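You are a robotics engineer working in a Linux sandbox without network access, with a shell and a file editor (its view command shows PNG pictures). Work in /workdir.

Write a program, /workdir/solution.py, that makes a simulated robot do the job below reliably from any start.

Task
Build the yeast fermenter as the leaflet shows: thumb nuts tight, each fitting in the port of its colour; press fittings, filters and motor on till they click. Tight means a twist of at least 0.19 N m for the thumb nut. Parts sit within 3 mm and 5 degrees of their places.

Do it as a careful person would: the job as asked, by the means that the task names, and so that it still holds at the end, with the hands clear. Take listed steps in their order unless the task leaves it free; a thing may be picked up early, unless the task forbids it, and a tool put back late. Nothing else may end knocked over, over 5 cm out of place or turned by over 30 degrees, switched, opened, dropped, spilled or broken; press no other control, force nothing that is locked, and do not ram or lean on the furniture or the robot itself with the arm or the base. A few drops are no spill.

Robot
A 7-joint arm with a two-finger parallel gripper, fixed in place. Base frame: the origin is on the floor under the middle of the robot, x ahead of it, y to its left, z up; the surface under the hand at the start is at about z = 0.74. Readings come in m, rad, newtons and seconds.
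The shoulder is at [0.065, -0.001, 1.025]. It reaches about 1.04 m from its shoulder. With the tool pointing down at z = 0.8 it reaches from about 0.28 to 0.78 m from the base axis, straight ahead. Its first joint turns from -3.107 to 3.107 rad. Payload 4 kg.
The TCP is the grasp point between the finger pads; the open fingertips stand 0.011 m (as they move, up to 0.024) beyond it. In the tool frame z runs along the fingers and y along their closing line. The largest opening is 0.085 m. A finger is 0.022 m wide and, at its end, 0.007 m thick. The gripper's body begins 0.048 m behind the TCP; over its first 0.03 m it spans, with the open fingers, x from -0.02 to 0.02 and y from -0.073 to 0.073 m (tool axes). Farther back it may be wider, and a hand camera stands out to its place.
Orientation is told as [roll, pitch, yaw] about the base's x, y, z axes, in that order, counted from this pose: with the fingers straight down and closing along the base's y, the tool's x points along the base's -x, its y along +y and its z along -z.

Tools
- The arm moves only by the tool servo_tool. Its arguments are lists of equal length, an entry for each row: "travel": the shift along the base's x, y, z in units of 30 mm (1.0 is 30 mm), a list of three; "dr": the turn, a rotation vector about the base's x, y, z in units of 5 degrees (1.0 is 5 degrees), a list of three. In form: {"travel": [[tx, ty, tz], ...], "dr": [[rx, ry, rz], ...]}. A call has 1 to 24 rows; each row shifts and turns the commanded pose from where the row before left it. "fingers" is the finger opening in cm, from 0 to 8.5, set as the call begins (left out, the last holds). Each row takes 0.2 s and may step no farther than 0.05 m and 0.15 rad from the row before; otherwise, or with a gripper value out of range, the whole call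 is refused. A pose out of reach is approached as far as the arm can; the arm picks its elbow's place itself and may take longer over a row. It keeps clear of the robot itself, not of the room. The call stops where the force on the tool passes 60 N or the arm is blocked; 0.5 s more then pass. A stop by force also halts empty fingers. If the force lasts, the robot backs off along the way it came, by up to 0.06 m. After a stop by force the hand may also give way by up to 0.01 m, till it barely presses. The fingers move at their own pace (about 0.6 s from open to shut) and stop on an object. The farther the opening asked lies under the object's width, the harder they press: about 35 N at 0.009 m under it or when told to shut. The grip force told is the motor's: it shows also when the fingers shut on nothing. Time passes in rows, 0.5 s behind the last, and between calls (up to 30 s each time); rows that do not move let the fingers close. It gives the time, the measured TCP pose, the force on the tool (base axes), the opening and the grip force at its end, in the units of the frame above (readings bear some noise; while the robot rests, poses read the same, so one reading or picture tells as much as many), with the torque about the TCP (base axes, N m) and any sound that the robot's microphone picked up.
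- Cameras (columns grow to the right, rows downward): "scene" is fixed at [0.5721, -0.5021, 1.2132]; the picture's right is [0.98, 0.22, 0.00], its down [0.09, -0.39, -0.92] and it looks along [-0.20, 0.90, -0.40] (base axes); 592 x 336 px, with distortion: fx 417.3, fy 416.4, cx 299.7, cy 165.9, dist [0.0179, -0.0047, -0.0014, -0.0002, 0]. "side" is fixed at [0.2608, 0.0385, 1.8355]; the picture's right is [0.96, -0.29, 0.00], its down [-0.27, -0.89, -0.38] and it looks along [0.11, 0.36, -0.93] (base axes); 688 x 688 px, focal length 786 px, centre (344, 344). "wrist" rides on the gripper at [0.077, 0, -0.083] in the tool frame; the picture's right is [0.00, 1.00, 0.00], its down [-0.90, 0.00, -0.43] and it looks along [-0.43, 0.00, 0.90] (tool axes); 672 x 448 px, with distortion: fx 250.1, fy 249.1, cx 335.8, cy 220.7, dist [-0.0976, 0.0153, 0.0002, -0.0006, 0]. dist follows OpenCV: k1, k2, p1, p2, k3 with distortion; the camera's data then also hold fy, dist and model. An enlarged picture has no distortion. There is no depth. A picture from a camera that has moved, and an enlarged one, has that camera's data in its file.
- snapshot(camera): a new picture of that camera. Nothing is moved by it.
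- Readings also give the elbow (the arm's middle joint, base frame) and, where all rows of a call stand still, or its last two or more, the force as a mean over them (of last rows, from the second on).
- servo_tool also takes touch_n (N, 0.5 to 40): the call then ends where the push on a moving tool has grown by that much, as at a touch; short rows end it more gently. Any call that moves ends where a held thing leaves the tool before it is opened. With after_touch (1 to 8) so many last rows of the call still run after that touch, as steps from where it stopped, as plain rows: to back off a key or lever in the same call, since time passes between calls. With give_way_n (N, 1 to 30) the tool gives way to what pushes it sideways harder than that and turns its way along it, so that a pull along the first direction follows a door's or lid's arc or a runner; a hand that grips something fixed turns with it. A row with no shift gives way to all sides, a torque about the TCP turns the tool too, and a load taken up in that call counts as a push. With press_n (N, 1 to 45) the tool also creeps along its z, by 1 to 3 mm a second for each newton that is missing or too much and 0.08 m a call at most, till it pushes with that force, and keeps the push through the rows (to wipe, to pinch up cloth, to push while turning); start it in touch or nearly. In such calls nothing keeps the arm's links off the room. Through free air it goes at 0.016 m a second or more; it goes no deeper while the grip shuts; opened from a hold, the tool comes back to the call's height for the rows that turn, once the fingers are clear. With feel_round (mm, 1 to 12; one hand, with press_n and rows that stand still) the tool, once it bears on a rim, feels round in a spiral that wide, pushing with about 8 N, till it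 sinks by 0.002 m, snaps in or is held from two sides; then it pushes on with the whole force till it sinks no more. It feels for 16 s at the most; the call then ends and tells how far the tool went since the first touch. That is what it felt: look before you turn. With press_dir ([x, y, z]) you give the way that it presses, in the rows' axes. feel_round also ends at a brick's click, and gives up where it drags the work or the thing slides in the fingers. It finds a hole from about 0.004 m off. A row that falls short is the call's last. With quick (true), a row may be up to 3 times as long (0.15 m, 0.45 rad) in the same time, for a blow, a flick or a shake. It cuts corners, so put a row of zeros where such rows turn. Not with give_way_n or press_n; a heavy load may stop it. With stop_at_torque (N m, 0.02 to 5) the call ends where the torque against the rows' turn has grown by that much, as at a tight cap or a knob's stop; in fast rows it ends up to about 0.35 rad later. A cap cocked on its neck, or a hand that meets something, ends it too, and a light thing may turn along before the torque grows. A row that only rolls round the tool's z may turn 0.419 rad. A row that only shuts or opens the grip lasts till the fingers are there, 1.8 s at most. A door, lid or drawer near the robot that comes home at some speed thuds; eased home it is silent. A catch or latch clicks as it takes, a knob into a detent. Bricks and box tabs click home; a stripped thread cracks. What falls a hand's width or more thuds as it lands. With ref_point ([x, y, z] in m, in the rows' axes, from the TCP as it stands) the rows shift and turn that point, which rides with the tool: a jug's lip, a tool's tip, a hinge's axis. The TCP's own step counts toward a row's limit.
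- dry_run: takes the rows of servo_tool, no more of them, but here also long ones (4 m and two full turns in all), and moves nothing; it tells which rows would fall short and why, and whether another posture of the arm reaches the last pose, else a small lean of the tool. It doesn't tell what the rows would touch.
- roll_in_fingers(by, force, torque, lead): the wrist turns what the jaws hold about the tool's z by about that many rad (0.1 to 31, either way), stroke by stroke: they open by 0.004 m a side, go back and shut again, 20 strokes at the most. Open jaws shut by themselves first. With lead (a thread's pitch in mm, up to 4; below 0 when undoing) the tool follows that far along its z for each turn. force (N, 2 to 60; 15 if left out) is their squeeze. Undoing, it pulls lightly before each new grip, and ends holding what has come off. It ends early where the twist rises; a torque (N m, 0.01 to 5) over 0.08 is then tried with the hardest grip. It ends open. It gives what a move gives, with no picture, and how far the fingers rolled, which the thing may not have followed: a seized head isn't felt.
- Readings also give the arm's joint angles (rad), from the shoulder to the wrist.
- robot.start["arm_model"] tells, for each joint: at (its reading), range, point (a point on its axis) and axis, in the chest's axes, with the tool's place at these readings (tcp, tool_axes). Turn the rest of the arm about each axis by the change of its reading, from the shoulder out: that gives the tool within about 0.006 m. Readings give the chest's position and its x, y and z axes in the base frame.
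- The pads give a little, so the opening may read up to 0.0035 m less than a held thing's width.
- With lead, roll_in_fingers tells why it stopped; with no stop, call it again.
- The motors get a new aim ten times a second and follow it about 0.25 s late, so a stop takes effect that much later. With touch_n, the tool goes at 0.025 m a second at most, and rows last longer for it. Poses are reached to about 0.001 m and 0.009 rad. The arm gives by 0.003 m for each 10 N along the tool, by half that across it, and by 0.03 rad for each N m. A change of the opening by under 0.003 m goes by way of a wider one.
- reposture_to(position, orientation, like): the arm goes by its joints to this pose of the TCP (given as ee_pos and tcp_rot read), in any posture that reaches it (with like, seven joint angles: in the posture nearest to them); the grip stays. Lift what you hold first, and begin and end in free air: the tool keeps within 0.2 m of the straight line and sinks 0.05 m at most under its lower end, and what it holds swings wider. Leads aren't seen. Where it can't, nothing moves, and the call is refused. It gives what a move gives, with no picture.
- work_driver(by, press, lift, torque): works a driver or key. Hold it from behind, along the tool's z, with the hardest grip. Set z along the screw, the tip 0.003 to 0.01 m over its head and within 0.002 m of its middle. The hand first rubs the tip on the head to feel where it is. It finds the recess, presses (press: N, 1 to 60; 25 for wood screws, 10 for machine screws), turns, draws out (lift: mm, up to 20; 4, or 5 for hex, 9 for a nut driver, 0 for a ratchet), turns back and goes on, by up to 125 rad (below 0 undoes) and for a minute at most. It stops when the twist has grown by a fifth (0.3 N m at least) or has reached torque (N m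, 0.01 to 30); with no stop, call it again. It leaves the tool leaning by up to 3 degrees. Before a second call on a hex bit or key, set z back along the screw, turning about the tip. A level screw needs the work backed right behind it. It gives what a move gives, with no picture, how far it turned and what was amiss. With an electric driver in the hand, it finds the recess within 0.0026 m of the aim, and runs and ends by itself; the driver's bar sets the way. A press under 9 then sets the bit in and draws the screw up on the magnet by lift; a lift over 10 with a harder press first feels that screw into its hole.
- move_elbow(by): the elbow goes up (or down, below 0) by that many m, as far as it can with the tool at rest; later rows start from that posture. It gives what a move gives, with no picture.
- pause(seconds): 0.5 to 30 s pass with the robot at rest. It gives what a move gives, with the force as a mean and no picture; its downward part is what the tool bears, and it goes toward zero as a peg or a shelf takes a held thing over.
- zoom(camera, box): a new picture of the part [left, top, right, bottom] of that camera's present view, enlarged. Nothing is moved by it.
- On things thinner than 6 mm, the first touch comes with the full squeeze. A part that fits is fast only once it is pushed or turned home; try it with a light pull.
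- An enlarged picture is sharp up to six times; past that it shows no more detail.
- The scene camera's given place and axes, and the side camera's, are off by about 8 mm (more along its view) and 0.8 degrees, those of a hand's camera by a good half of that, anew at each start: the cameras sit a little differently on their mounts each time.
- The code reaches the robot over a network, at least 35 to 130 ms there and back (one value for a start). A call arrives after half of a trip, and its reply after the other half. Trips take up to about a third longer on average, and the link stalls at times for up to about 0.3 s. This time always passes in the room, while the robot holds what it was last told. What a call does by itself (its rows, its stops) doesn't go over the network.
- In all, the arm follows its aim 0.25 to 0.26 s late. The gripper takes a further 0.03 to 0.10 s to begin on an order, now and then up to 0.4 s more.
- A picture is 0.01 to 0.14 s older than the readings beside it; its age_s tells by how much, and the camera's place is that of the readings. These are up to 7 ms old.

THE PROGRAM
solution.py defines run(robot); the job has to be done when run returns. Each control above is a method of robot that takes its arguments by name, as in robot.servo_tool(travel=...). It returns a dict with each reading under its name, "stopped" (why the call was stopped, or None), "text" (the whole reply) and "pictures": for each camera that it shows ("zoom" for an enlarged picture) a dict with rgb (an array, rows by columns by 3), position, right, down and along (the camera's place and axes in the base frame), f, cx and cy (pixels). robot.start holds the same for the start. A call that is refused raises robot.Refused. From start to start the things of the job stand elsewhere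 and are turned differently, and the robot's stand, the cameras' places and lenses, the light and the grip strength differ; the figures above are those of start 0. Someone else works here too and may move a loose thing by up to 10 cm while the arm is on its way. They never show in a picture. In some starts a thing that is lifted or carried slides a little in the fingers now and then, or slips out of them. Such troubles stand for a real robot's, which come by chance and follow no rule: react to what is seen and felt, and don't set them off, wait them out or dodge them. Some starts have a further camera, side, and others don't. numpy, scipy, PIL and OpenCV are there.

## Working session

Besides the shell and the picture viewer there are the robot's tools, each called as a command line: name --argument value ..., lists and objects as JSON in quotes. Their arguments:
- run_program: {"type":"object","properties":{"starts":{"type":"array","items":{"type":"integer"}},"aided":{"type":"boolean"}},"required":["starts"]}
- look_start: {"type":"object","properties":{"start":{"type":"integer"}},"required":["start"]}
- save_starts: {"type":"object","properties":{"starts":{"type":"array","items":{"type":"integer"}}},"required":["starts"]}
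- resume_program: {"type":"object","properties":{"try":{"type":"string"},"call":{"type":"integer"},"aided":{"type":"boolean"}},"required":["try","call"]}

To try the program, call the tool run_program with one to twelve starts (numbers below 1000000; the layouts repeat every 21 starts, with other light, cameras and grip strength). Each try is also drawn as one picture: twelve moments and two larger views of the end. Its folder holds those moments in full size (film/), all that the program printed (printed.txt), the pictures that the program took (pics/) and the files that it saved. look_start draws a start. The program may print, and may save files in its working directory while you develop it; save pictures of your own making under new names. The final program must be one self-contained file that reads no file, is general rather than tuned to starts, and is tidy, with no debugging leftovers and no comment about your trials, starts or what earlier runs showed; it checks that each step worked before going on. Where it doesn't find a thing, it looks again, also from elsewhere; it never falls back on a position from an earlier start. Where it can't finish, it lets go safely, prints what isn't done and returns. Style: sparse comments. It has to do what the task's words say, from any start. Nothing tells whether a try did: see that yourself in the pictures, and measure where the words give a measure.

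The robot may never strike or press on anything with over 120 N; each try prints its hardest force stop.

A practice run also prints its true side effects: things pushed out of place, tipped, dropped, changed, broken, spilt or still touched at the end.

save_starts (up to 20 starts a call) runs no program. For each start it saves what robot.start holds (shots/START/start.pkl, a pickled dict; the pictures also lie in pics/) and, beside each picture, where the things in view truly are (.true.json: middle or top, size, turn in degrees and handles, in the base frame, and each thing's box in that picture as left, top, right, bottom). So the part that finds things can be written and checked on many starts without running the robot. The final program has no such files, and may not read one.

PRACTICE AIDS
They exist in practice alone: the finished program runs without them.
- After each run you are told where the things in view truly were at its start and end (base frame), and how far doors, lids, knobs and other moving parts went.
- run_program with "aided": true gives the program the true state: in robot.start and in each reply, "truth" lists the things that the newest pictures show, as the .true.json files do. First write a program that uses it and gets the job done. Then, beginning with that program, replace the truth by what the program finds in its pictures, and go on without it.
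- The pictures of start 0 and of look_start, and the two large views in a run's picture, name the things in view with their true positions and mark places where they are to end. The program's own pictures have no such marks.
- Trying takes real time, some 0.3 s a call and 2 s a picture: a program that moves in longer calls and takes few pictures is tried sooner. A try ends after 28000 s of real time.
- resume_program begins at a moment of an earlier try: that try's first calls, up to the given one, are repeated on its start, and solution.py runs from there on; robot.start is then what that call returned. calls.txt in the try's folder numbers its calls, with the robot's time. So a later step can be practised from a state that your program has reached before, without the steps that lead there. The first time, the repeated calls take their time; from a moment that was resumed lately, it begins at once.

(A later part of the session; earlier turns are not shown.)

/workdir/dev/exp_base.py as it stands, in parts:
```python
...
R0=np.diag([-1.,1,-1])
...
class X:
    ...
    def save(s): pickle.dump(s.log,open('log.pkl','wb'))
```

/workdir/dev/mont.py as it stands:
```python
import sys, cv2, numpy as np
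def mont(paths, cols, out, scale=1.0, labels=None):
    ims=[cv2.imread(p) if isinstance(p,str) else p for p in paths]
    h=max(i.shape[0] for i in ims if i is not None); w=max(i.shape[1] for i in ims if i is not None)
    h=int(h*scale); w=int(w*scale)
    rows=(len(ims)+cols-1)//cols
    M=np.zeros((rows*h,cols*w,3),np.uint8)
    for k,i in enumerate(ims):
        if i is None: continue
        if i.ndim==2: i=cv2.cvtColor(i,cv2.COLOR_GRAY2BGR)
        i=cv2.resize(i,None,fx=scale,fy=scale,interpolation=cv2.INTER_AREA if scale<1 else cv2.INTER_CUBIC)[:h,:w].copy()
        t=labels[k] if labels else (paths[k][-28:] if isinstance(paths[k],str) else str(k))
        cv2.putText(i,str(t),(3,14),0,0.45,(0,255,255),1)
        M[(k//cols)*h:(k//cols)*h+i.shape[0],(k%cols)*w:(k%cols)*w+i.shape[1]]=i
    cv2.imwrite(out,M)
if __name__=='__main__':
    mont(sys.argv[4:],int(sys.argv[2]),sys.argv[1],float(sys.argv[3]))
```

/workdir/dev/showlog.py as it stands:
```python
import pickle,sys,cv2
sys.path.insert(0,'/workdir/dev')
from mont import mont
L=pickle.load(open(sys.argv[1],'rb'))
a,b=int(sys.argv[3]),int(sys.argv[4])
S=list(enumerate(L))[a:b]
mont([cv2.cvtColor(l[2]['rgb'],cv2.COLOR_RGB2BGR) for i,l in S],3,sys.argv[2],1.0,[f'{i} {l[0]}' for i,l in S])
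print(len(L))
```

View /workdir/dev/m1.png

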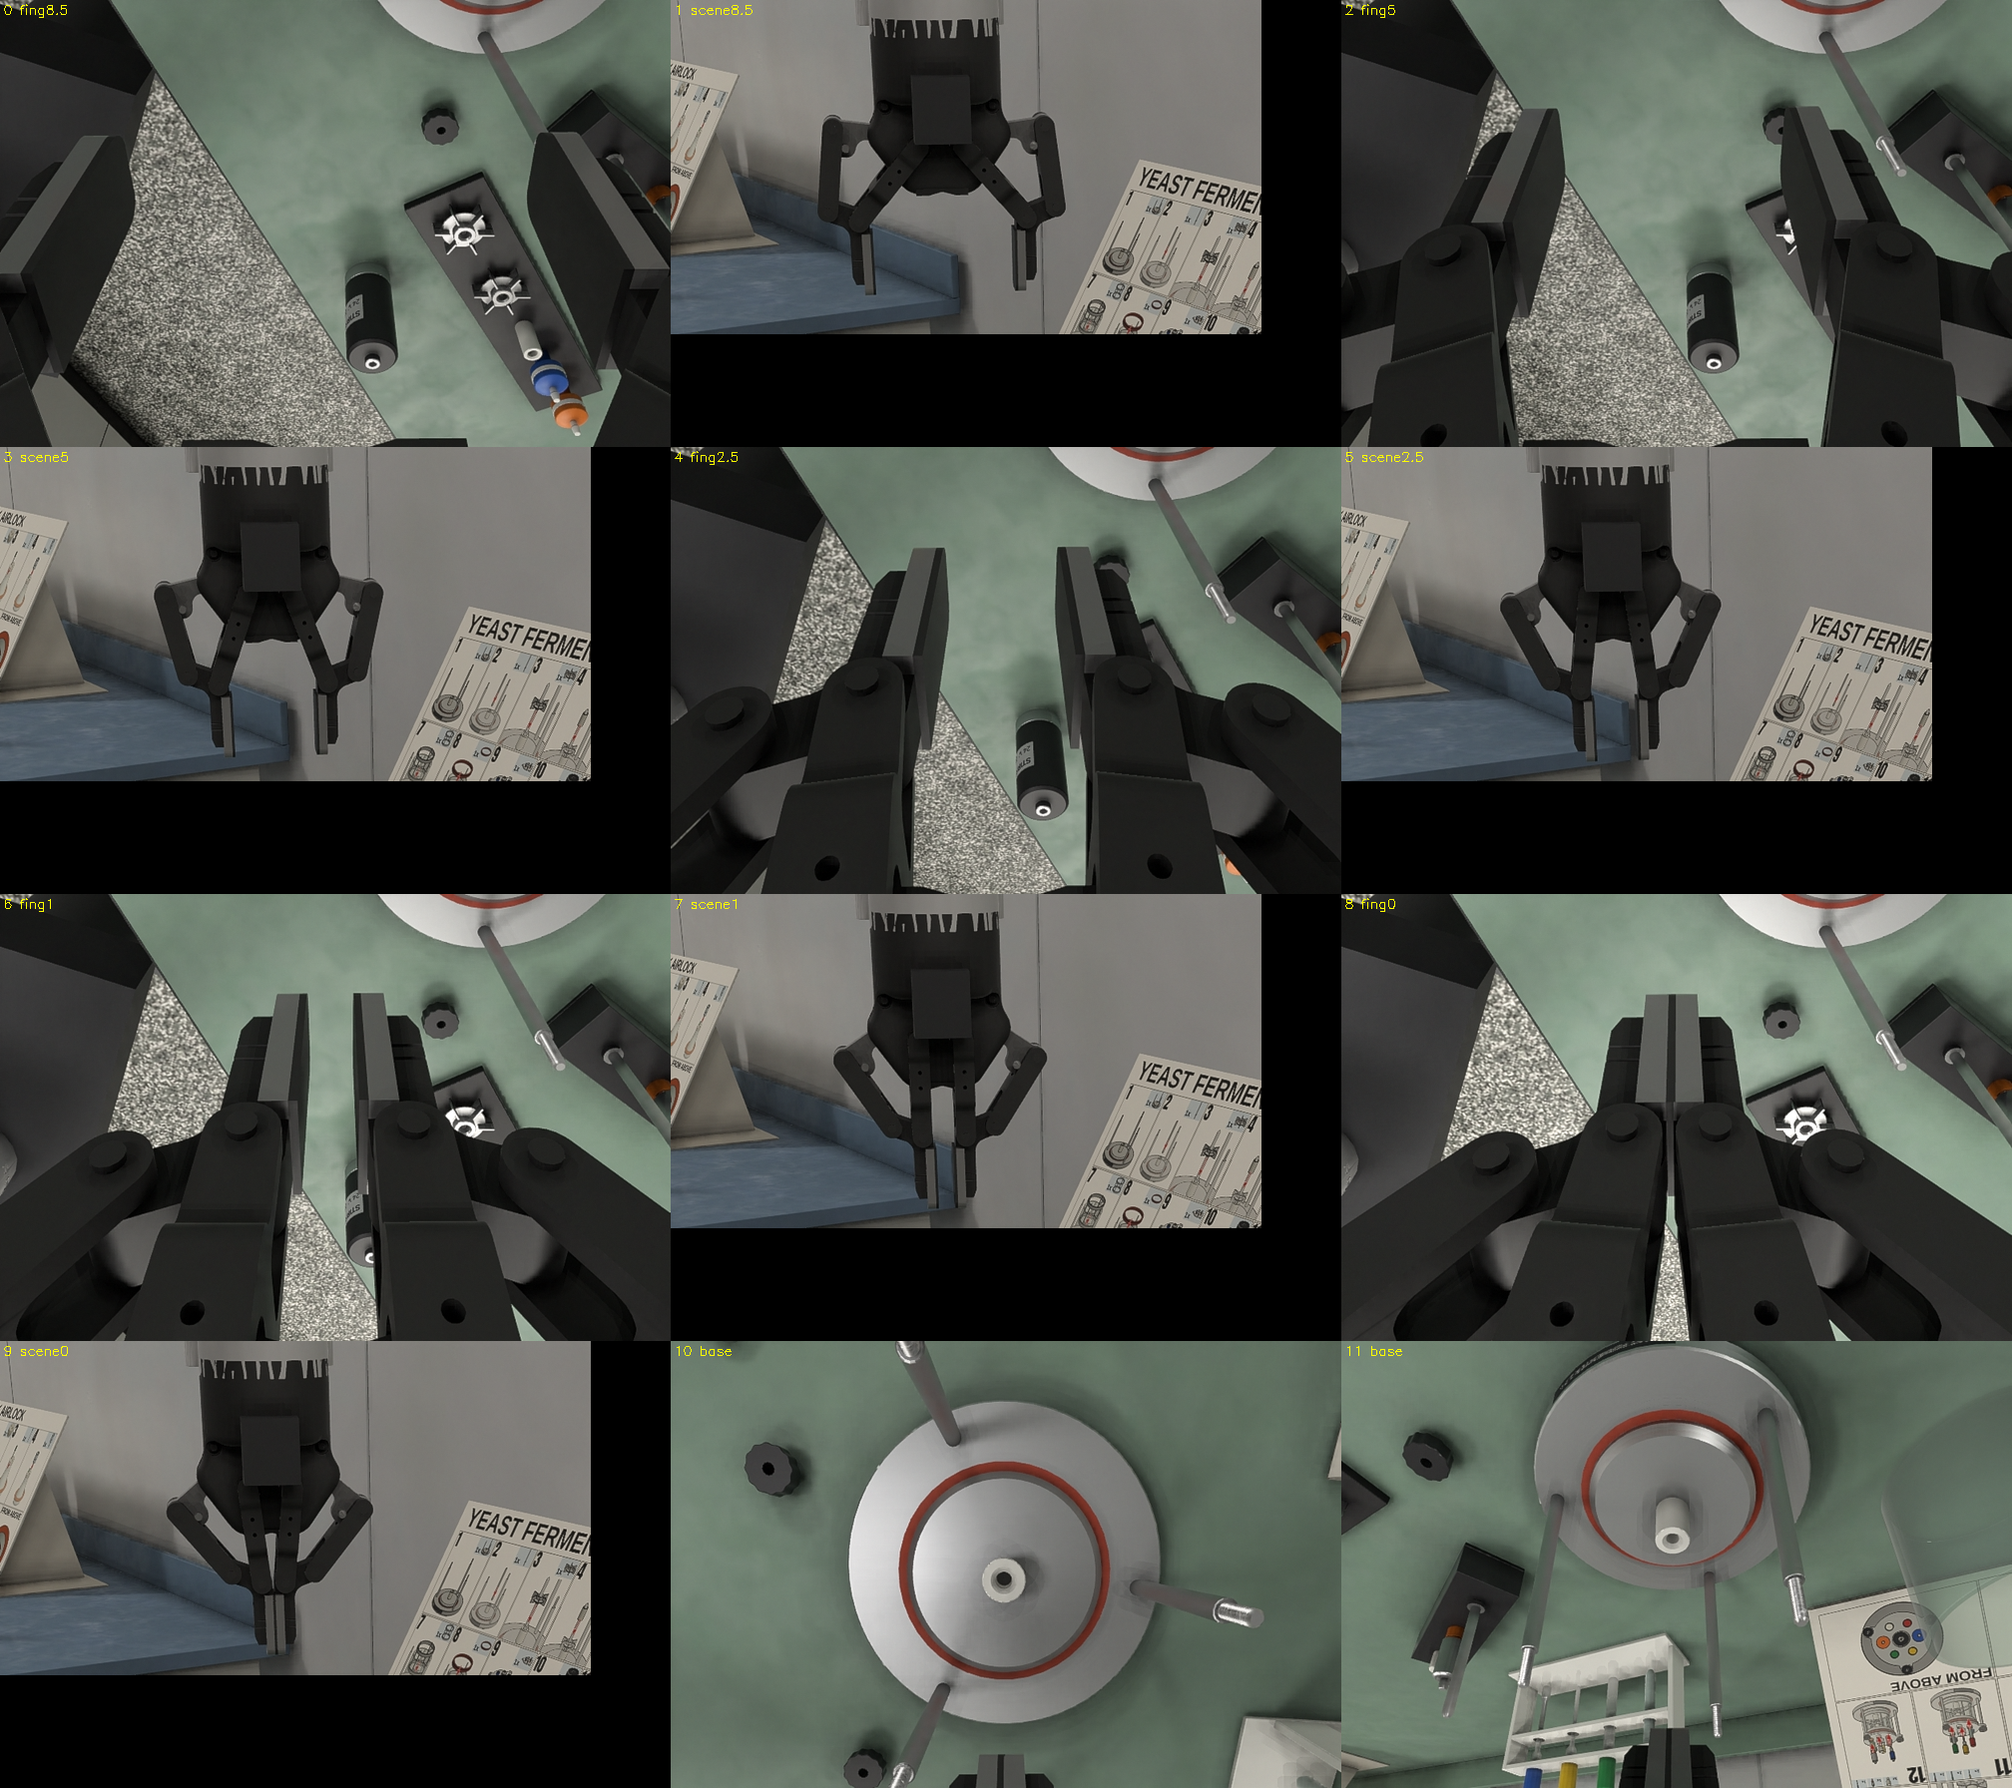

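View /workdir/dev/m2.png

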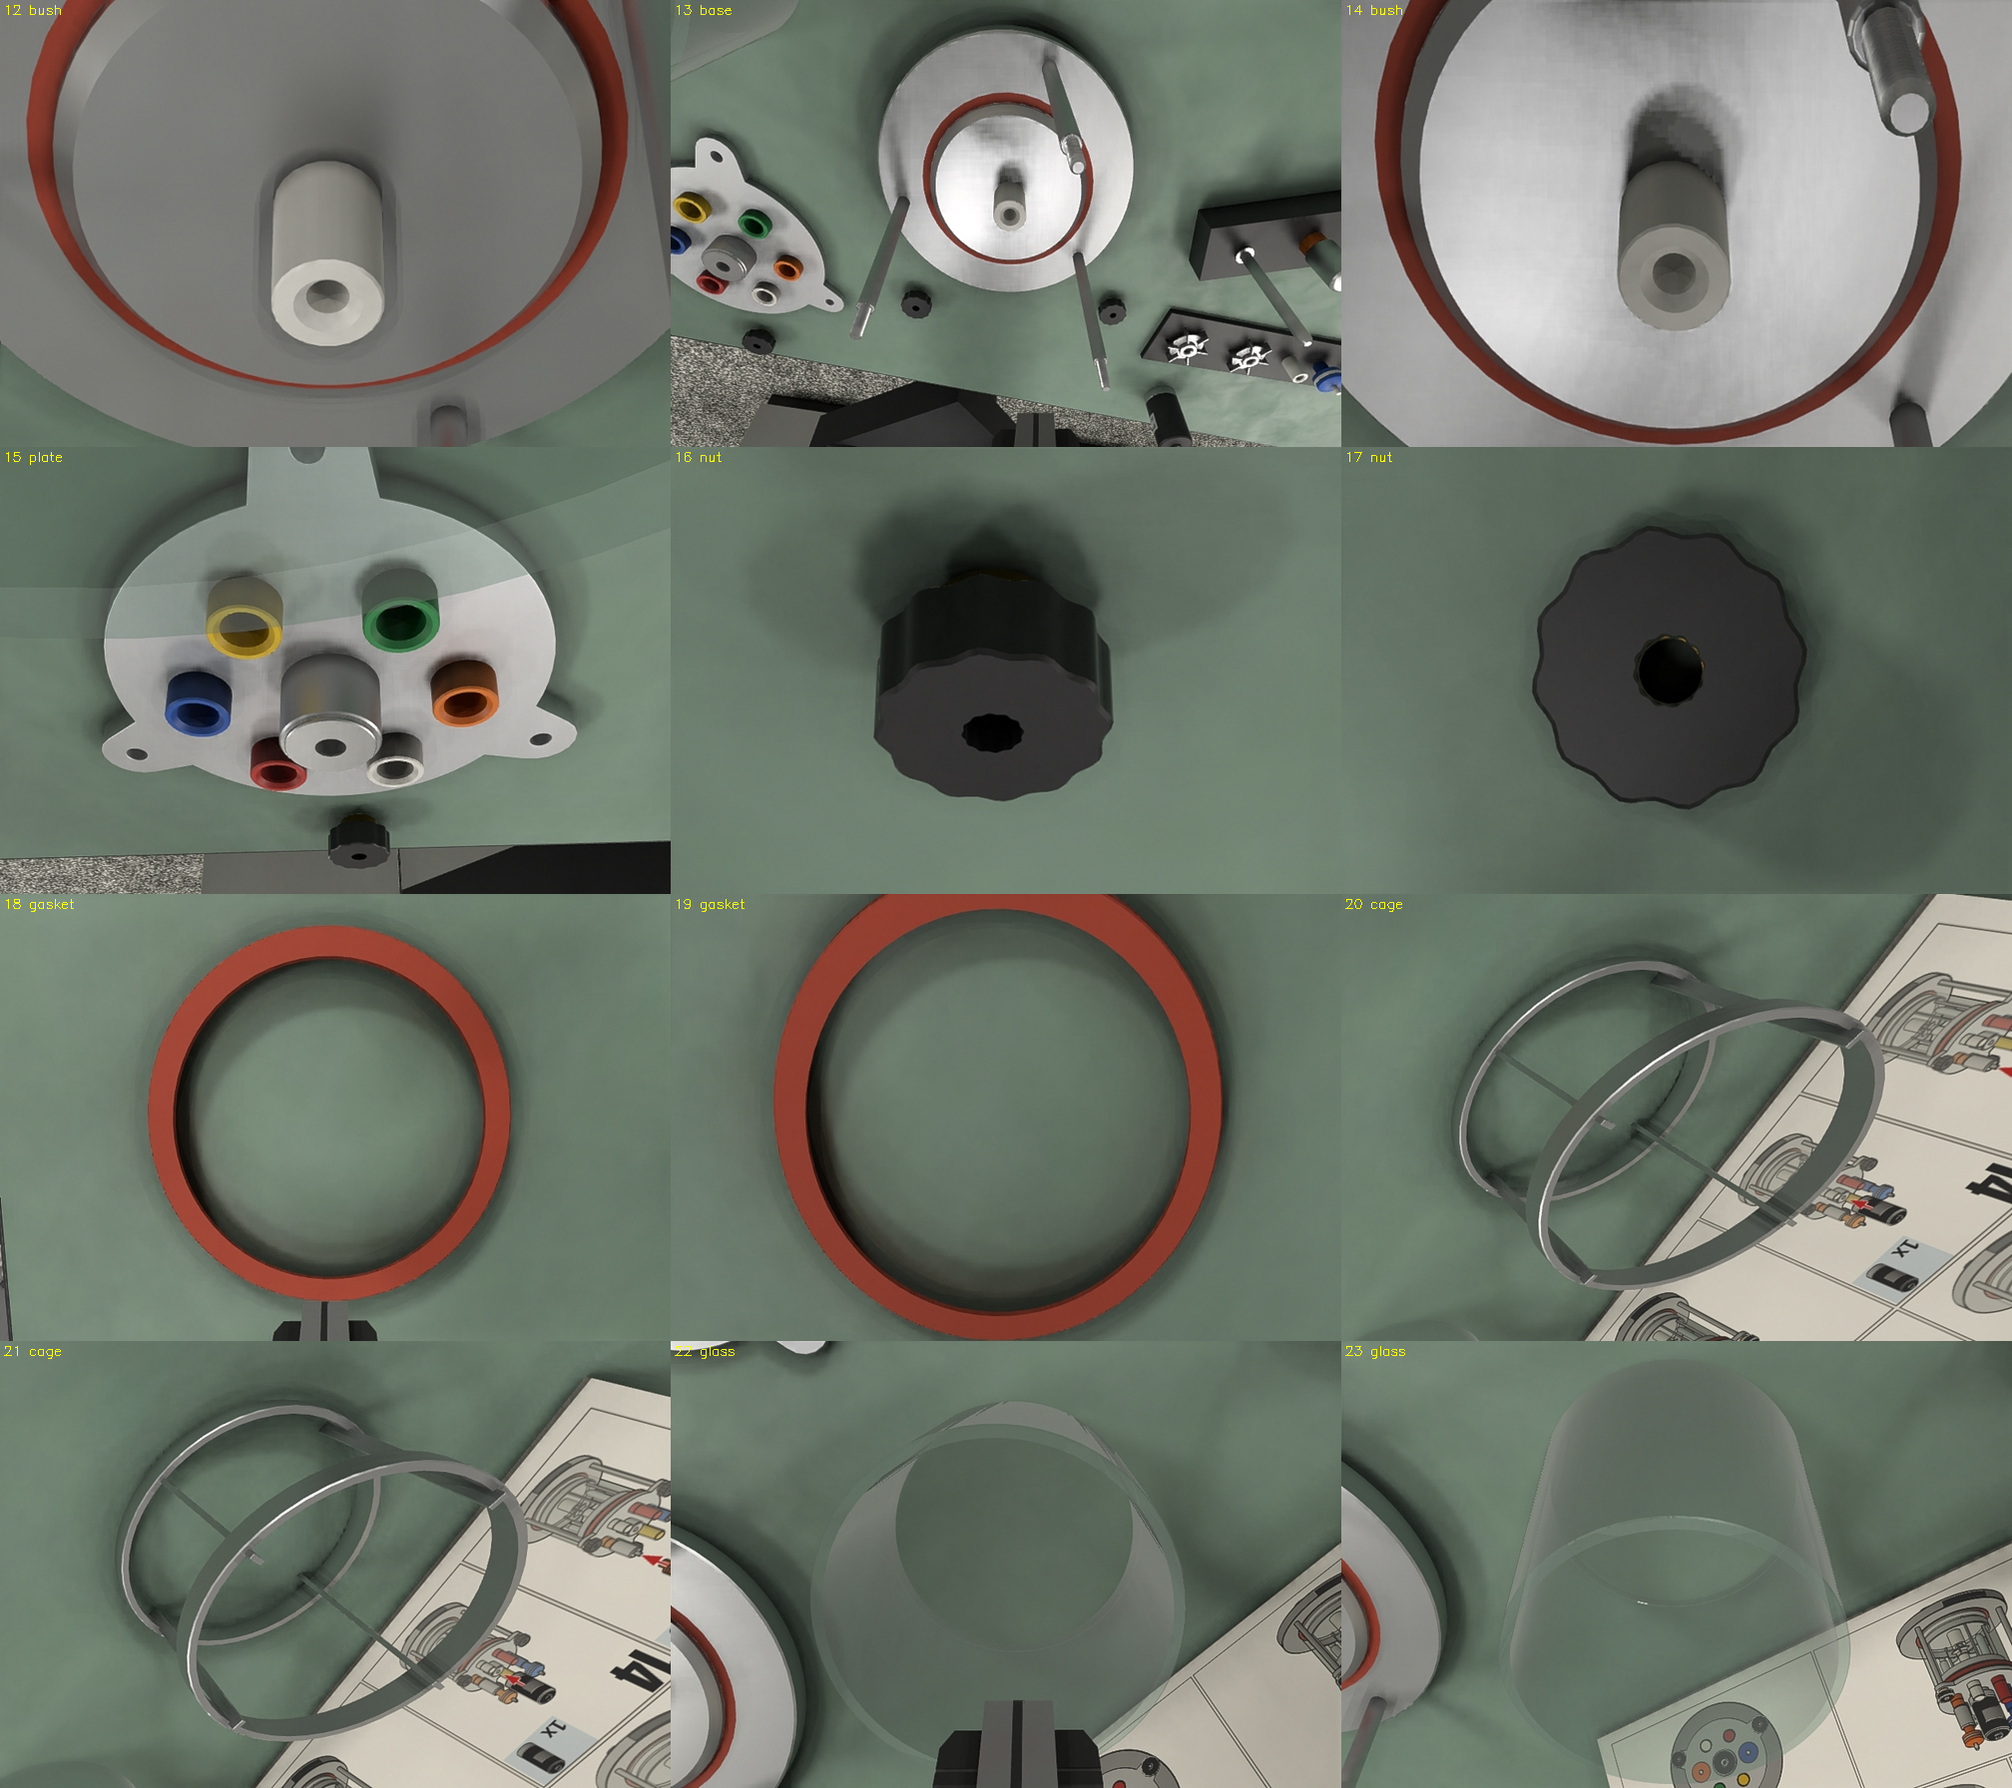

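View /workdir/dev/m3.png

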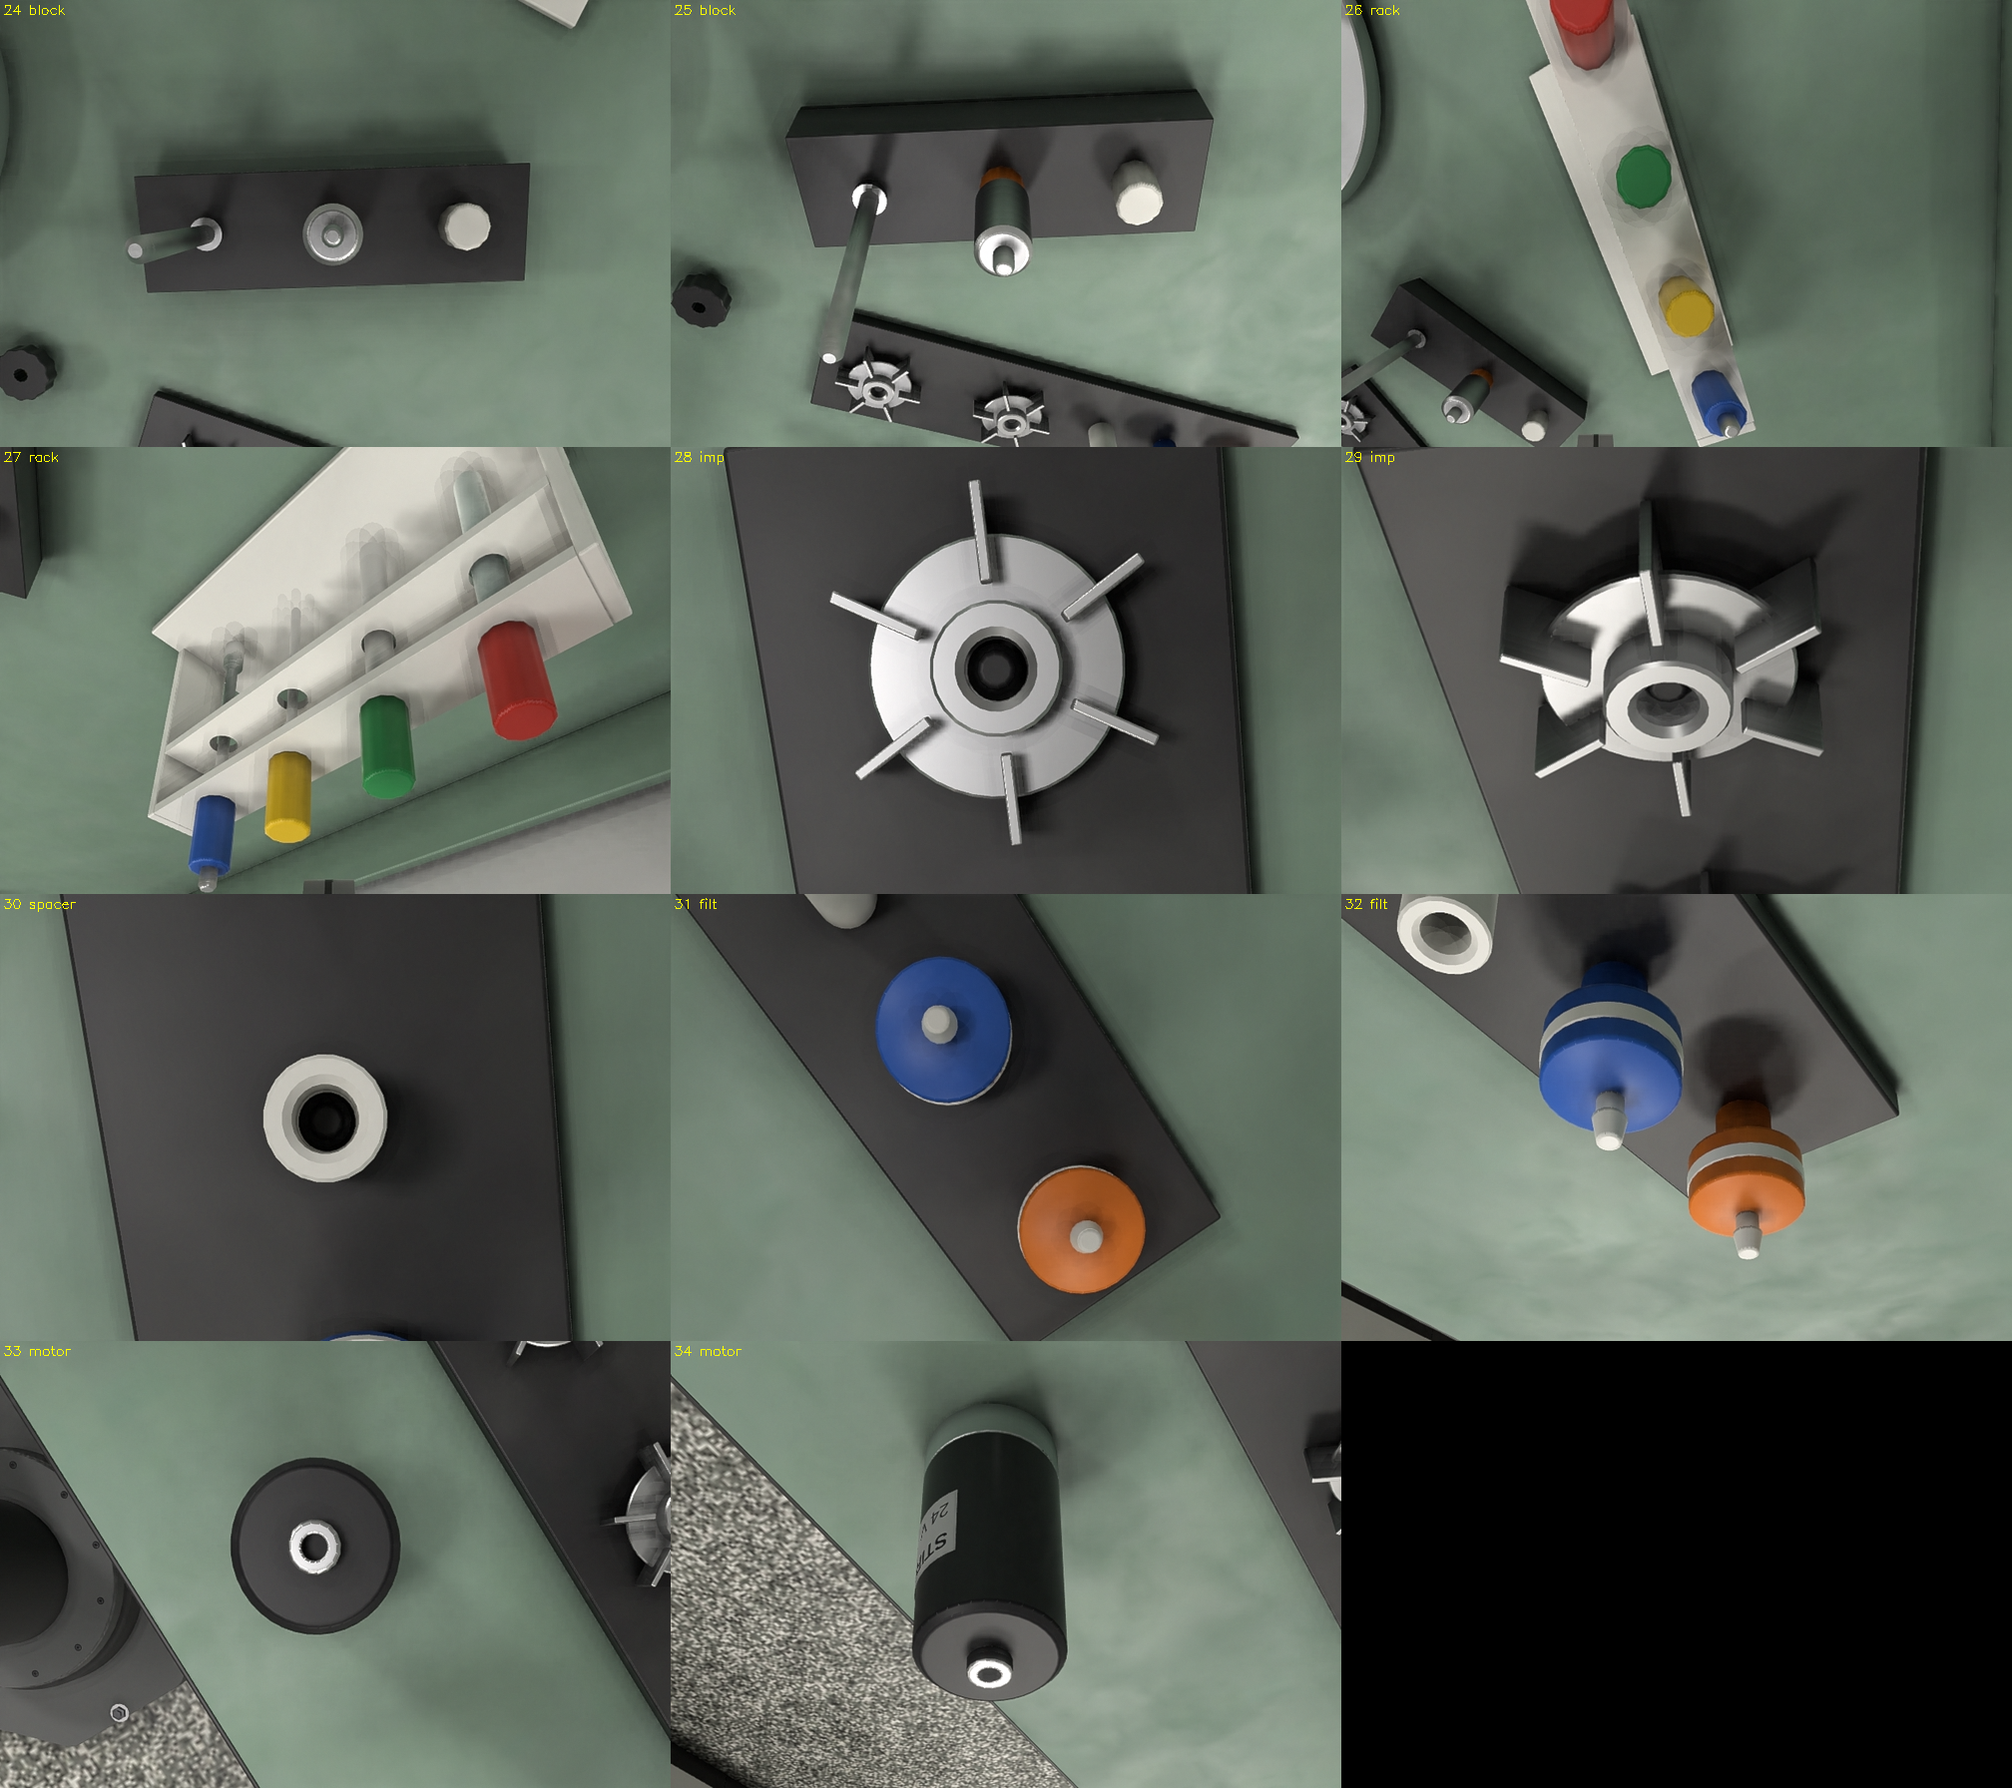

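```bash
cd /workdir
cat > dev/vis0.py <<'E'
import numpy as np, cv2
from scipy.spatial.transform import Rotation as Rot
def rv(w): return Rot.from_rotvec(w).as_matrix()
class View:
    def __init__(s,pic,mount=np.zeros(6)):
        s.img=pic['rgb'].astype(np.float32); s.smooth=cv2.GaussianBlur(s.img,(0,0),0.7)
        u,_,vt=np.linalg.svd(np.column_stack([pic['right'],pic['down'],pic['along']]))
        s.R0,s.C0=u@vt,np.array(pic['position'])*1000
        s.f=np.array([pic['f'],pic.get('fy',pic['f'])]); s.c=np.array([pic['cx'],pic['cy']])-PIX
        s.dist=pic.get('dist'); s.mount(mount)
    def mount(s,m): s.C=s.C0+s.R0@m[:3]; s.R=s.R0@rv(m[3:6])
    def project(s,X):
        d=(X-s.C)@s.R; q=d[...,:2]/d[...,2:]
        if s.dist is not None:
            k1,k2,p1,p2,k3=s.dist; x,y=q[...,0],q[...,1]; r2=x*x+y*y; k=1+r2*(k1+r2*(k2+r2*k3))
            q=np.stack([x*k+2*p1*x*y+p2*(r2+2*x*x),y*k+p1*(r2+2*y*y)+2*p2*x*y],-1)
        return q*s.f+s.c
    def sample(s,uv,img=None):
        return cv2.remap(s.smooth if img is None else img,uv[...,0].astype(np.float32),uv[...,1].astype(np.float32),cv2.INTER_CUBIC,borderMode=cv2.BORDER_REPLICATE)
    def back(s,uv,z):
        d=s.R@np.append((np.array(uv)-s.c)/s.f,1); return s.C+d*(z-s.C[2])/d[2]
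    def snap(s,X,T,reach):
        uv=s.project(X); t=s.project(X+0.05*T)-uv; t/=np.linalg.norm(t,axis=1,keepdims=True)+1e-9
        n=np.stack([-t[:,1],t[:,0]],1); k=np.arange(-np.ceil(reach)-1,np.ceil(reach)+1.1,0.5)
        P=sum(s.sample(uv[:,None]+n[:,None]*k[None,:,None]+t[:,None]*a) for a in (-1.5,0,1.5))/3
        g=np.linalg.norm(P[:,2:]-P[:,:-2],axis=2); k=k[1:-1]
        peak=np.zeros_like(g,bool); peak[:,1:-1]=(g[:,1:-1]>=g[:,2:])&(g[:,1:-1]>g[:,:-2])
        sc=peak*np.sqrt(g)*np.exp(-0.5*(k/reach)**2); j=np.clip(sc.argmax(1),1,len(k)-2); i=np.arange(len(j))
        a,b,c=g[i,j-1],g[i,j],g[i,j+1]; off=k[j]+0.25*(a-c)/np.minimum(a-2*b+c,-1e-6)
        h,w=s.img.shape[:2]; ok=(uv[:,0]>3)&(uv[:,0]<w-4)&(uv[:,1]>3)&(uv[:,1]<h-4)&peak[i,j]
        return uv+n*np.where(ok,off,0)[:,None],n,ok*np.clip((b-1.5)/6,0,1)
PIX=0.5
def ring(c,r,z,n=36):
    a=np.arange(n)*2*np.pi/n
    return np.stack([c[0]+r*np.cos(a),c[1]+r*np.sin(a),np.full(n,z)],1),np.stack([-np.sin(a),np.cos(a),0*a],1)
def fit(views,model,x0,sig,reaches):
    x=np.array(x0,float); sig=np.array(sig,float)
    for reach in reaches:
        obs=[v.snap(*model(x,v),reach) for v in views]
        def res(x): return np.concatenate([((v.project(model(x,v)[0]) if not callable(getattr(model,'pre',None)) else 0)-o[0]).__mul__(o[1]).sum(1) for v,o in zip(views,obs)])
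        w0=np.concatenate([o[2] for o in obs])
        for it in range(3):
            r=res(x); J=np.stack([(res(x+np.eye(len(x))[k]*sig[k]*1e-3)-r)/1e-3 for k in range(len(x))],1)
            w=w0/(1+(r/(0.3*reach))**2)
            x=x+sig*np.linalg.solve(J.T@(J*w[:,None])+np.eye(len(x)),-J.T@(w*r)-(x-x0)/sig)
    r=res(x); return x,r,w0,sig*np.sqrt(np.diag(np.linalg.inv(J.T@(J*w[:,None])+np.eye(len(x)))))
E
cat > dev/ba0.py <<'E'
import sys,pickle; sys.path.insert(0,'dev')
from vis0 import *
from scipy.optimize import least_squares
np.set_printoptions(precision=3,suppress=True,linewidth=200)
L=pickle.load(open('runs/004_start0/log.pkl','rb'))
V=[View(l[2]) for l in L if l[0]=='platez']
def blobs(v):
    hsv=cv2.cvtColor(v.img.astype(np.uint8),cv2.COLOR_RGB2HSV); H,S,Vv=[hsv[...,k].astype(int) for k in range(3)]
    out={}
    for k,m in {0:(H>8)&(H<17)&(S>150),1:(H>55)&(H<85)&(S>120),2:(H>19)&(H<32)&(S>150),3:(H>100)&(H<125)&(S>120),4:((H<5)|(H>172))&(S>150)}.items():
        n,lab,st,c=cv2.connectedComponentsWithStats((m&(Vv>70)).astype(np.uint8))
        j=max(range(1,n),key=lambda j:st[j,4]*(np.hypot(*(c[j]-[336,224]))<200)); out[k]=st[j,:2]+(st[j,2:4]-1)/2
    return out
B=[blobs(v) for v in V]
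def port(x,k): return np.array([x[6]+x[9]*np.cos(x[8]+k*np.pi/3),x[7]+x[9]*np.sin(x[8]+k*np.pi/3),x[10]])
def res(x):
    r=[]
    for v,b in zip(V,B):
        v.mount(x)
        for k in b: r+=list(v.project(port(x,k))-b[k])
    return r
s=least_squares(res,[0]*6+[129,486,-0.8,38,755],loss='soft_l1'); print(s.x,np.std(s.fun))
def model(x,v):
    v.mount(x); P=[]
    for k in range(6):
        P.append(ring(port(x,k),x[11],x[10]))
    for k in range(3):
        a=x[8]+np.pi/2+k*2*np.pi/3; P.append(ring([x[6]+x[12]*np.cos(a),x[7]+x[12]*np.sin(a)],x[14],x[13],24))
    P.append(ring(x[6:8],x[15],x[13],90)); P.append(ring(x[6:8],x[16],x[17],24))
    return np.concatenate([p[0] for p in P]),np.concatenate([p[1] for p in P])
import vis0
V0=V
def model2(x,v):
    v.mount(x); return model(x,v)
x0=np.r_[s.x[:10],s.x[10]+2,9,82,748,3.5,64,4.3,768]
x,r,w,sd=fit(V,model,x0,[5,5,5,.01,.01,.01,3,3,.05,1,3,1,3,3,1,3,1,3],[8,6,4,3,2,1.5,1.5])
print(x,x[3:6]*1000,'\n',sd); n=len(r)//len(V)
print([round(float(np.median(abs(r[i*n:(i+1)*n][w[i*n:(i+1)*n]>0.5]))),2) for i in range(len(V))])
for v in V:
    v.mount(x); m=lambda y,v:model(np.r_[x[:6],y,x[9:]],v)
    y,r,w,sd=fit([v],m,x[6:9],[1,1,.01],[2,1.5]); print(y-x[6:9],np.median(abs(r[w>.5])))
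ims=[]
for v in V[:2]:
    im=cv2.resize(v.img,None,fx=1.5,fy=1.5,interpolation=cv2.INTER_CUBIC).clip(0,255).astype(np.uint8)[...,::-1].copy()
    for u in (v.project(model(x,v)[0])+.5)*1.5-.5: cv2.circle(im,tuple(np.round(u*16).astype(int)),14,(255,0,255),-1,cv2.LINE_AA,4)
    ims.append(im[:,150:800])
cv2.imwrite('dev/m1.png',np.hstack(ims)); np.save('dev/mount0.npy',x[:6])
E
python3 dev/ba0.py
```

```text
[  1.978   1.694  -0.589   0.005  -0.003   0.006 120.124 478.588  -0.776  39.932 756.37 ] 0.5743862701952729
[  2.01    1.66   -1.509   0.004  -0.003   0.008 120.128 478.523  -0.778  40.003 758.528   9.655  81.807 748.745   3.485  65.811   4.471 770.805] [ 3.868 -3.432  7.707] 
 [0.094 0.104 0.164 0.    0.001 0.001 0.018 0.017 0.001 0.032 0.097 0.013 0.091 0.126 0.047 0.052 0.027 0.185]
[0.17, 0.14, 0.42, 0.35, 0.22, 0.23, 0.2, 0.2, 0.46, 0.29, 0.3]
[-0.015 -0.006  0.   ] 0.18208521199378436
[-0.007 -0.007  0.   ] 0.13886804860286392
[-0.175  0.159  0.   ] 0.2030370405527473
[0.085 0.141 0.   ] 0.18051841441095443
[ 0.006  0.064 -0.   ] 0.16557020193568306
[-0.01  -0.109 -0.   ] 0.16818965133551655
[-0.031 -0.099 -0.   ] 0.20352148943309073
[ 0.028  0.041 -0.001] 0.1574273160214178
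[-0.015  0.246  0.   ] 0.18894397517248024
[ 0.074 -0.12  -0.001] 0.21004816648907965
[ 0.059 -0.171 -0.001] 0.19135866120789946
```

View /workdir/dev/m1.png

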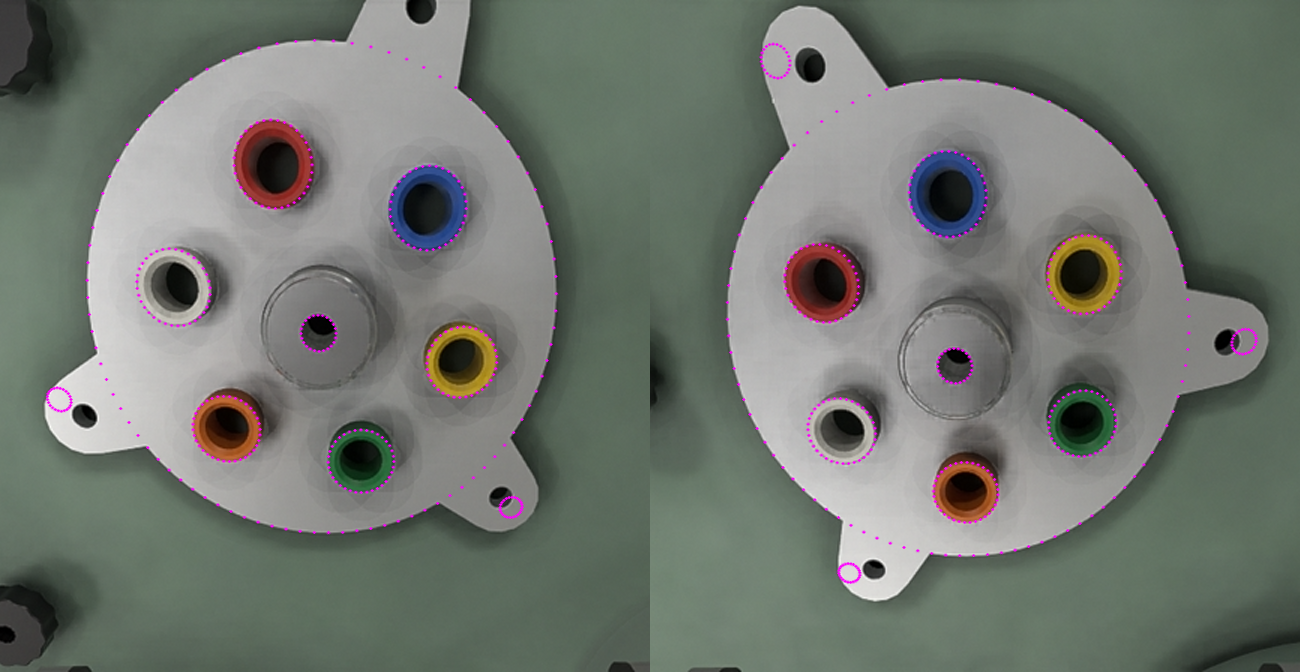

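```bash
cd /workdir; cat > dev/bias.py <<'E'
import sys,pickle; sys.path.insert(0,'dev')
from vis0 import *
np.set_printoptions(precision=3,suppress=True,linewidth=200)
L=pickle.load(open('runs/004_start0/log.pkl','rb'))+pickle.load(open('runs/005_start0/log.pkl','rb'))
L=[l for l in L if not l[0].startswith('scene')]
R0=np.diag([-1.,1,-1]); A=[];y=[];Rs=[]
for t,r,p in L:
    v=View(p); R=Rot.from_euler('xyz',r['tcp_rot']).as_matrix()@R0
    Rs.append(R.T@v.R0); A.append(np.hstack([R,np.eye(3)])); y.append(v.C0-np.array(r['ee_pos'])*1000)
x=np.linalg.lstsq(np.vstack(A),np.concatenate(y),rcond=None)[0]; print(x); print((np.vstack(A)@x-np.concatenate(y)).reshape(-1,3).std(0))
M=Rot.from_matrix(Rs).mean(); print(M.as_matrix().round(5)); print((M.inv()*Rot.from_matrix(Rs)).as_rotvec().std(0)*1000)
W=[]
for t,r,p in L:
    v=View(p); R=Rot.from_euler('xyz',r['tcp_rot']).as_matrix()@R0
    W.append(Rot.from_matrix(v.R0@M.as_matrix().T@R.T).as_rotvec()*1000)
print(np.mean(W,0),np.std(W,0))
E
python3 dev/bias.py; sed -i 's/s.x\[10\]+2,9,82,748,3.5,64,4.3,768/s.x[10]+2,9.5,76,748,3.5,65.5,4.3,770/' dev/ba0.py; python3 dev/ba0.py | head -3
```

```text
[ 76.791   0.014 -83.057  -0.664   0.452   0.76 ]
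[0.153 0.192 0.26 ]
[[ 0.002 -0.903 -0.43 ]
 [ 1.     0.001  0.001]
 [-0.001 -0.43   0.903]]
[1.042 0.988 0.801]
[ 0.002 -0.706  0.153] [0.963 0.836 0.746]
[  1.978   1.694  -0.589   0.005  -0.003   0.006 120.124 478.588  -0.776  39.932 756.37 ] 0.5743862701952729
[  2.018   1.671  -1.549   0.004  -0.004   0.008 120.119 478.51   -0.778  40.014 758.514   9.656  76.973 748.774   3.51   65.815   4.472 770.807] [ 3.849 -3.522  7.876] 
 [0.092 0.103 0.158 0.    0.001 0.001 0.018 0.017 0.001 0.031 0.096 0.013 0.064 0.113 0.025 0.05  0.027 0.184]
```

```bash
cd /workdir; cat > dev/meas.py <<'E'
import sys,pickle; sys.path.insert(0,'/workdir/dev')
from vis0 import *
from mont import mont
np.set_printoptions(precision=2,suppress=True,linewidth=200)
L=pickle.load(open('/workdir/runs/005_start0/log.pkl','rb')); m=np.load('/workdir/dev/mount0.npy')
def V(i,L=L):
    v=View(L[i][2]); v.C0=v.C0-np.array([-0.664,0.452,0.76]); v.mount(m); return v
def side(v,c,z0,z1,half,H=520,step=10):
    d=np.array(c[:2])-v.C[:2]; d/=np.linalg.norm(d); e=np.array([d[1],-d[0],0]); s=H/(z1-z0)
    a=(np.arange(int(2*half*s))/s-half); z=z1-np.arange(H)/s
    X=np.array([c[0],c[1],0])+a[None,:,None]*e+z[:,None,None]*np.array([0,0,1])
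    im=(255*(v.sample(v.project(X),v.img).clip(0,255)/255)**0.7).astype(np.uint8)[...,::-1].copy()
    for zz in range(int(np.ceil(z0/step))*step,int(z1)+1,step):
        y=int((z1-zz)*s); im[min(y,H-1),::3]=(0,255,255); cv2.putText(im,str(zz),(0,y-2),0,0.35,(0,255,255),1)
    for aa in range(-int(half/step)*step,int(half),step): im[::3,int((aa+half)*s)]=(0,255,255)
    return im
def tri(obs):
    A=np.zeros((3,3));b=np.zeros(3)
    for v,uv in obs:
        d=v.R@np.append((np.array(uv)-v.c)/v.f,1); d/=np.linalg.norm(d); P=np.eye(3)-np.outer(d,d); A+=P; b+=P@v.C
    X=np.linalg.solve(A,b); return X,[np.round(v.project(X)-uv,1) for v,uv in obs]
if __name__=='__main__':
    o=lambda i,x,y:(V(i),(x-672*((i%12)%3),y-448*((i%12)//3)))
    print('bush',tri([o(10,1006,1583),o(12,328,301),o(14,1677,277)]))
    print('stud back',tri([o(10,1257,1620),o(11,1804,1622),o(13,1078,166)]))
    print('stud foot',tri([o(10,1139,1590),o(11,1769,1418),o(13,1051,67)]))
    print('shaft top',tri([o(24,135,250),o(25,831,358)]))
    print('collar',tri([o(24,207,235),o(25,871,200)]))
    print('cond top',tri([o(24,334,237),o(25,1006,269)]))
    print('plug top',tri([o(24,468,227),o(25,1142,203)]))
    print('block corner',tri([o(24,135,177),o(25,789,138)]),tri([o(24,531,164),o(25,1215,120)]),tri([o(24,525,281),o(25,1197,231)]))
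    print('green',tri([o(26,1646,178),o(27,391,785)]),'yellow',tri([o(26,1693,314),o(27,288,832)]),'blue nip',tri([o(26,1733,432),o(27,208,888)]))
    print('imp',tri([o(28,997,670),o(29,1671,707)]))
    print('bluef',tri([o(31,939,1023),o(32,1612,1145)]),tri([o(31,1090,1242),o(32,1751,1256)]))
    print('motor',tri([o(33,315,1550),o(34,991,1678)]))
    print('nut',tri([o(16,995,734),o(17,1672,670)]))
E
python3 dev/meas.py
```

```text
bush (array([346.81, 431.28, 796.65]), [array([0.2, 0.1]), array([ 0.1, -0.3]), array([-0.1,  0.4])])
stud back (array([385.46, 495.96, 858.23]), [array([-54.4, -63. ]), array([-63.5,  51.5]), array([-54.5, -48.1])])
stud foot (array([385.45, 492.26, 648.13]), [array([-41.2, -30.7]), array([-48.4,  56.7]), array([-32.8, -33.5])])
shaft top (array([497.66, 310.8 , 879.23]), [array([0.6, 0. ]), array([-0.5,  0.1])])
collar (array([497.5 , 310.07, 777.93]), [array([-0.3, -0. ]), array([ 0.4, -0. ])])
cond top (array([550.02, 293.92, 833.42]), [array([ 0.2, -0. ]), array([-0.2,  0. ])])
plug top (array([602.35, 277.71, 790.71]), [array([ 0.8, -0. ]), array([-0.8, -0. ])])
block corner (array([477.02, 342.35, 772.21]), [array([1., 0.]), array([-1. ,  0.1])]) (array([637.55, 292.18, 772.66]), [array([ 0.2, -0. ]), array([-0.2, -0. ])]) (array([623.34, 244.98, 771.81]), [array([ 0.7, -0. ]), array([-0.7, -0. ])])
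green (array([605.58, 459.58, 895.33]), [array([ 0.4, -1.5]), array([-1.3,  0. ])]) yellow (array([641.48, 424.73, 895.33]), [array([-0.,  0.]), array([ 0., -0.])]) blue nip (array([676.83, 389.84, 905.4 ]), [array([ 0.4, -1.2]), array([-1.2,  0.5])])
imp (array([440.28, 197.72, 761.42]), [array([ 2., -0.]), array([-2.,  0.])])
bluef (array([583.19,  79.8 , 790.77]), [array([0.6, 0. ]), array([-0.6,  0. ])]) (array([625.14,  45.35, 791.07]), [array([ 1.3, -0. ]), array([-1.1, -0.1])])
motor (array([396.22, 105.06, 821.01]), [array([ 1.7, -0. ]), array([-1.5,  0.1])])
nut (array([218.79, 370.69, 756.52]), [array([-1.8,  0. ]), array([1.1, 1.8])])
```

```bash
cd /workdir; cat > dev/meas2.py <<'E'
from meas import *
o=lambda i,x,y:(V(i),(x-672*((i%12)%3),y-448*((i%12)//3)))
for n,ob in {'back top':[o(10,1257,1620),o(11,1804,1622),o(13,861,333)],'right top':[o(10,905,1783),o(11,1720,1737),o(13,1107,387)],'foot':[o(10,1139,1590),o(11,1769,1418),o(13,906,203)]}.items(): print(n,tri(ob))
B=(346.8,431.3)
ims=[side(V(12),B,755,805,25,step=5),side(V(15),(120.8,478.05),740,780,20,step=5),side(V(16),(218.8,370.7),735,765,16,step=5),side(V(29),(440.3,197.7),740,772,16,step=5)]
ims2=[side(V(25),(497.6,310.4),765,890,12),side(V(25),(550,293.9),765,840,16,step=5),side(V(25),(602.3,277.7),765,800,13,step=5),side(V(32),(583.2,79.8),740,800,20,step=5),side(V(34),(396.2,105.1),730,830,25),side(V(27),(676.8,389.8),745,915,16),side(V(27),(641.5,424.7),745,915,16),side(V(27),(605.6,459.6),745,915,16),side(V(27),(569.7,494.5),745,915,16)]
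a=np.hstack(ims);b=np.hstack(ims2);w=max(a.shape[1],b.shape[1])
cv2.imwrite('/workdir/dev/m1.png',np.vstack([np.pad(i,((0,0),(0,w-i.shape[1]),(0,0))) for i in (a,b)]))
E
cd dev; python3 meas2.py
```

```text
back top (array([327.74, 475.79, 920.97]), [array([-163.2, -198.6]), array([-31.6, 101.1]), array([ 56.6, -38.6])])
right top (array([359.06, 419.77, 943.01]), [array([ 94.2, -89. ]), array([-76. ,  34.2]), array([-56. ,   6.6])])
foot (array([318.25, 467.66, 796.3 ]), [array([-114.1, -104.6]), array([-21.1, 108.5]), array([ 36.9, -19.1])])
```

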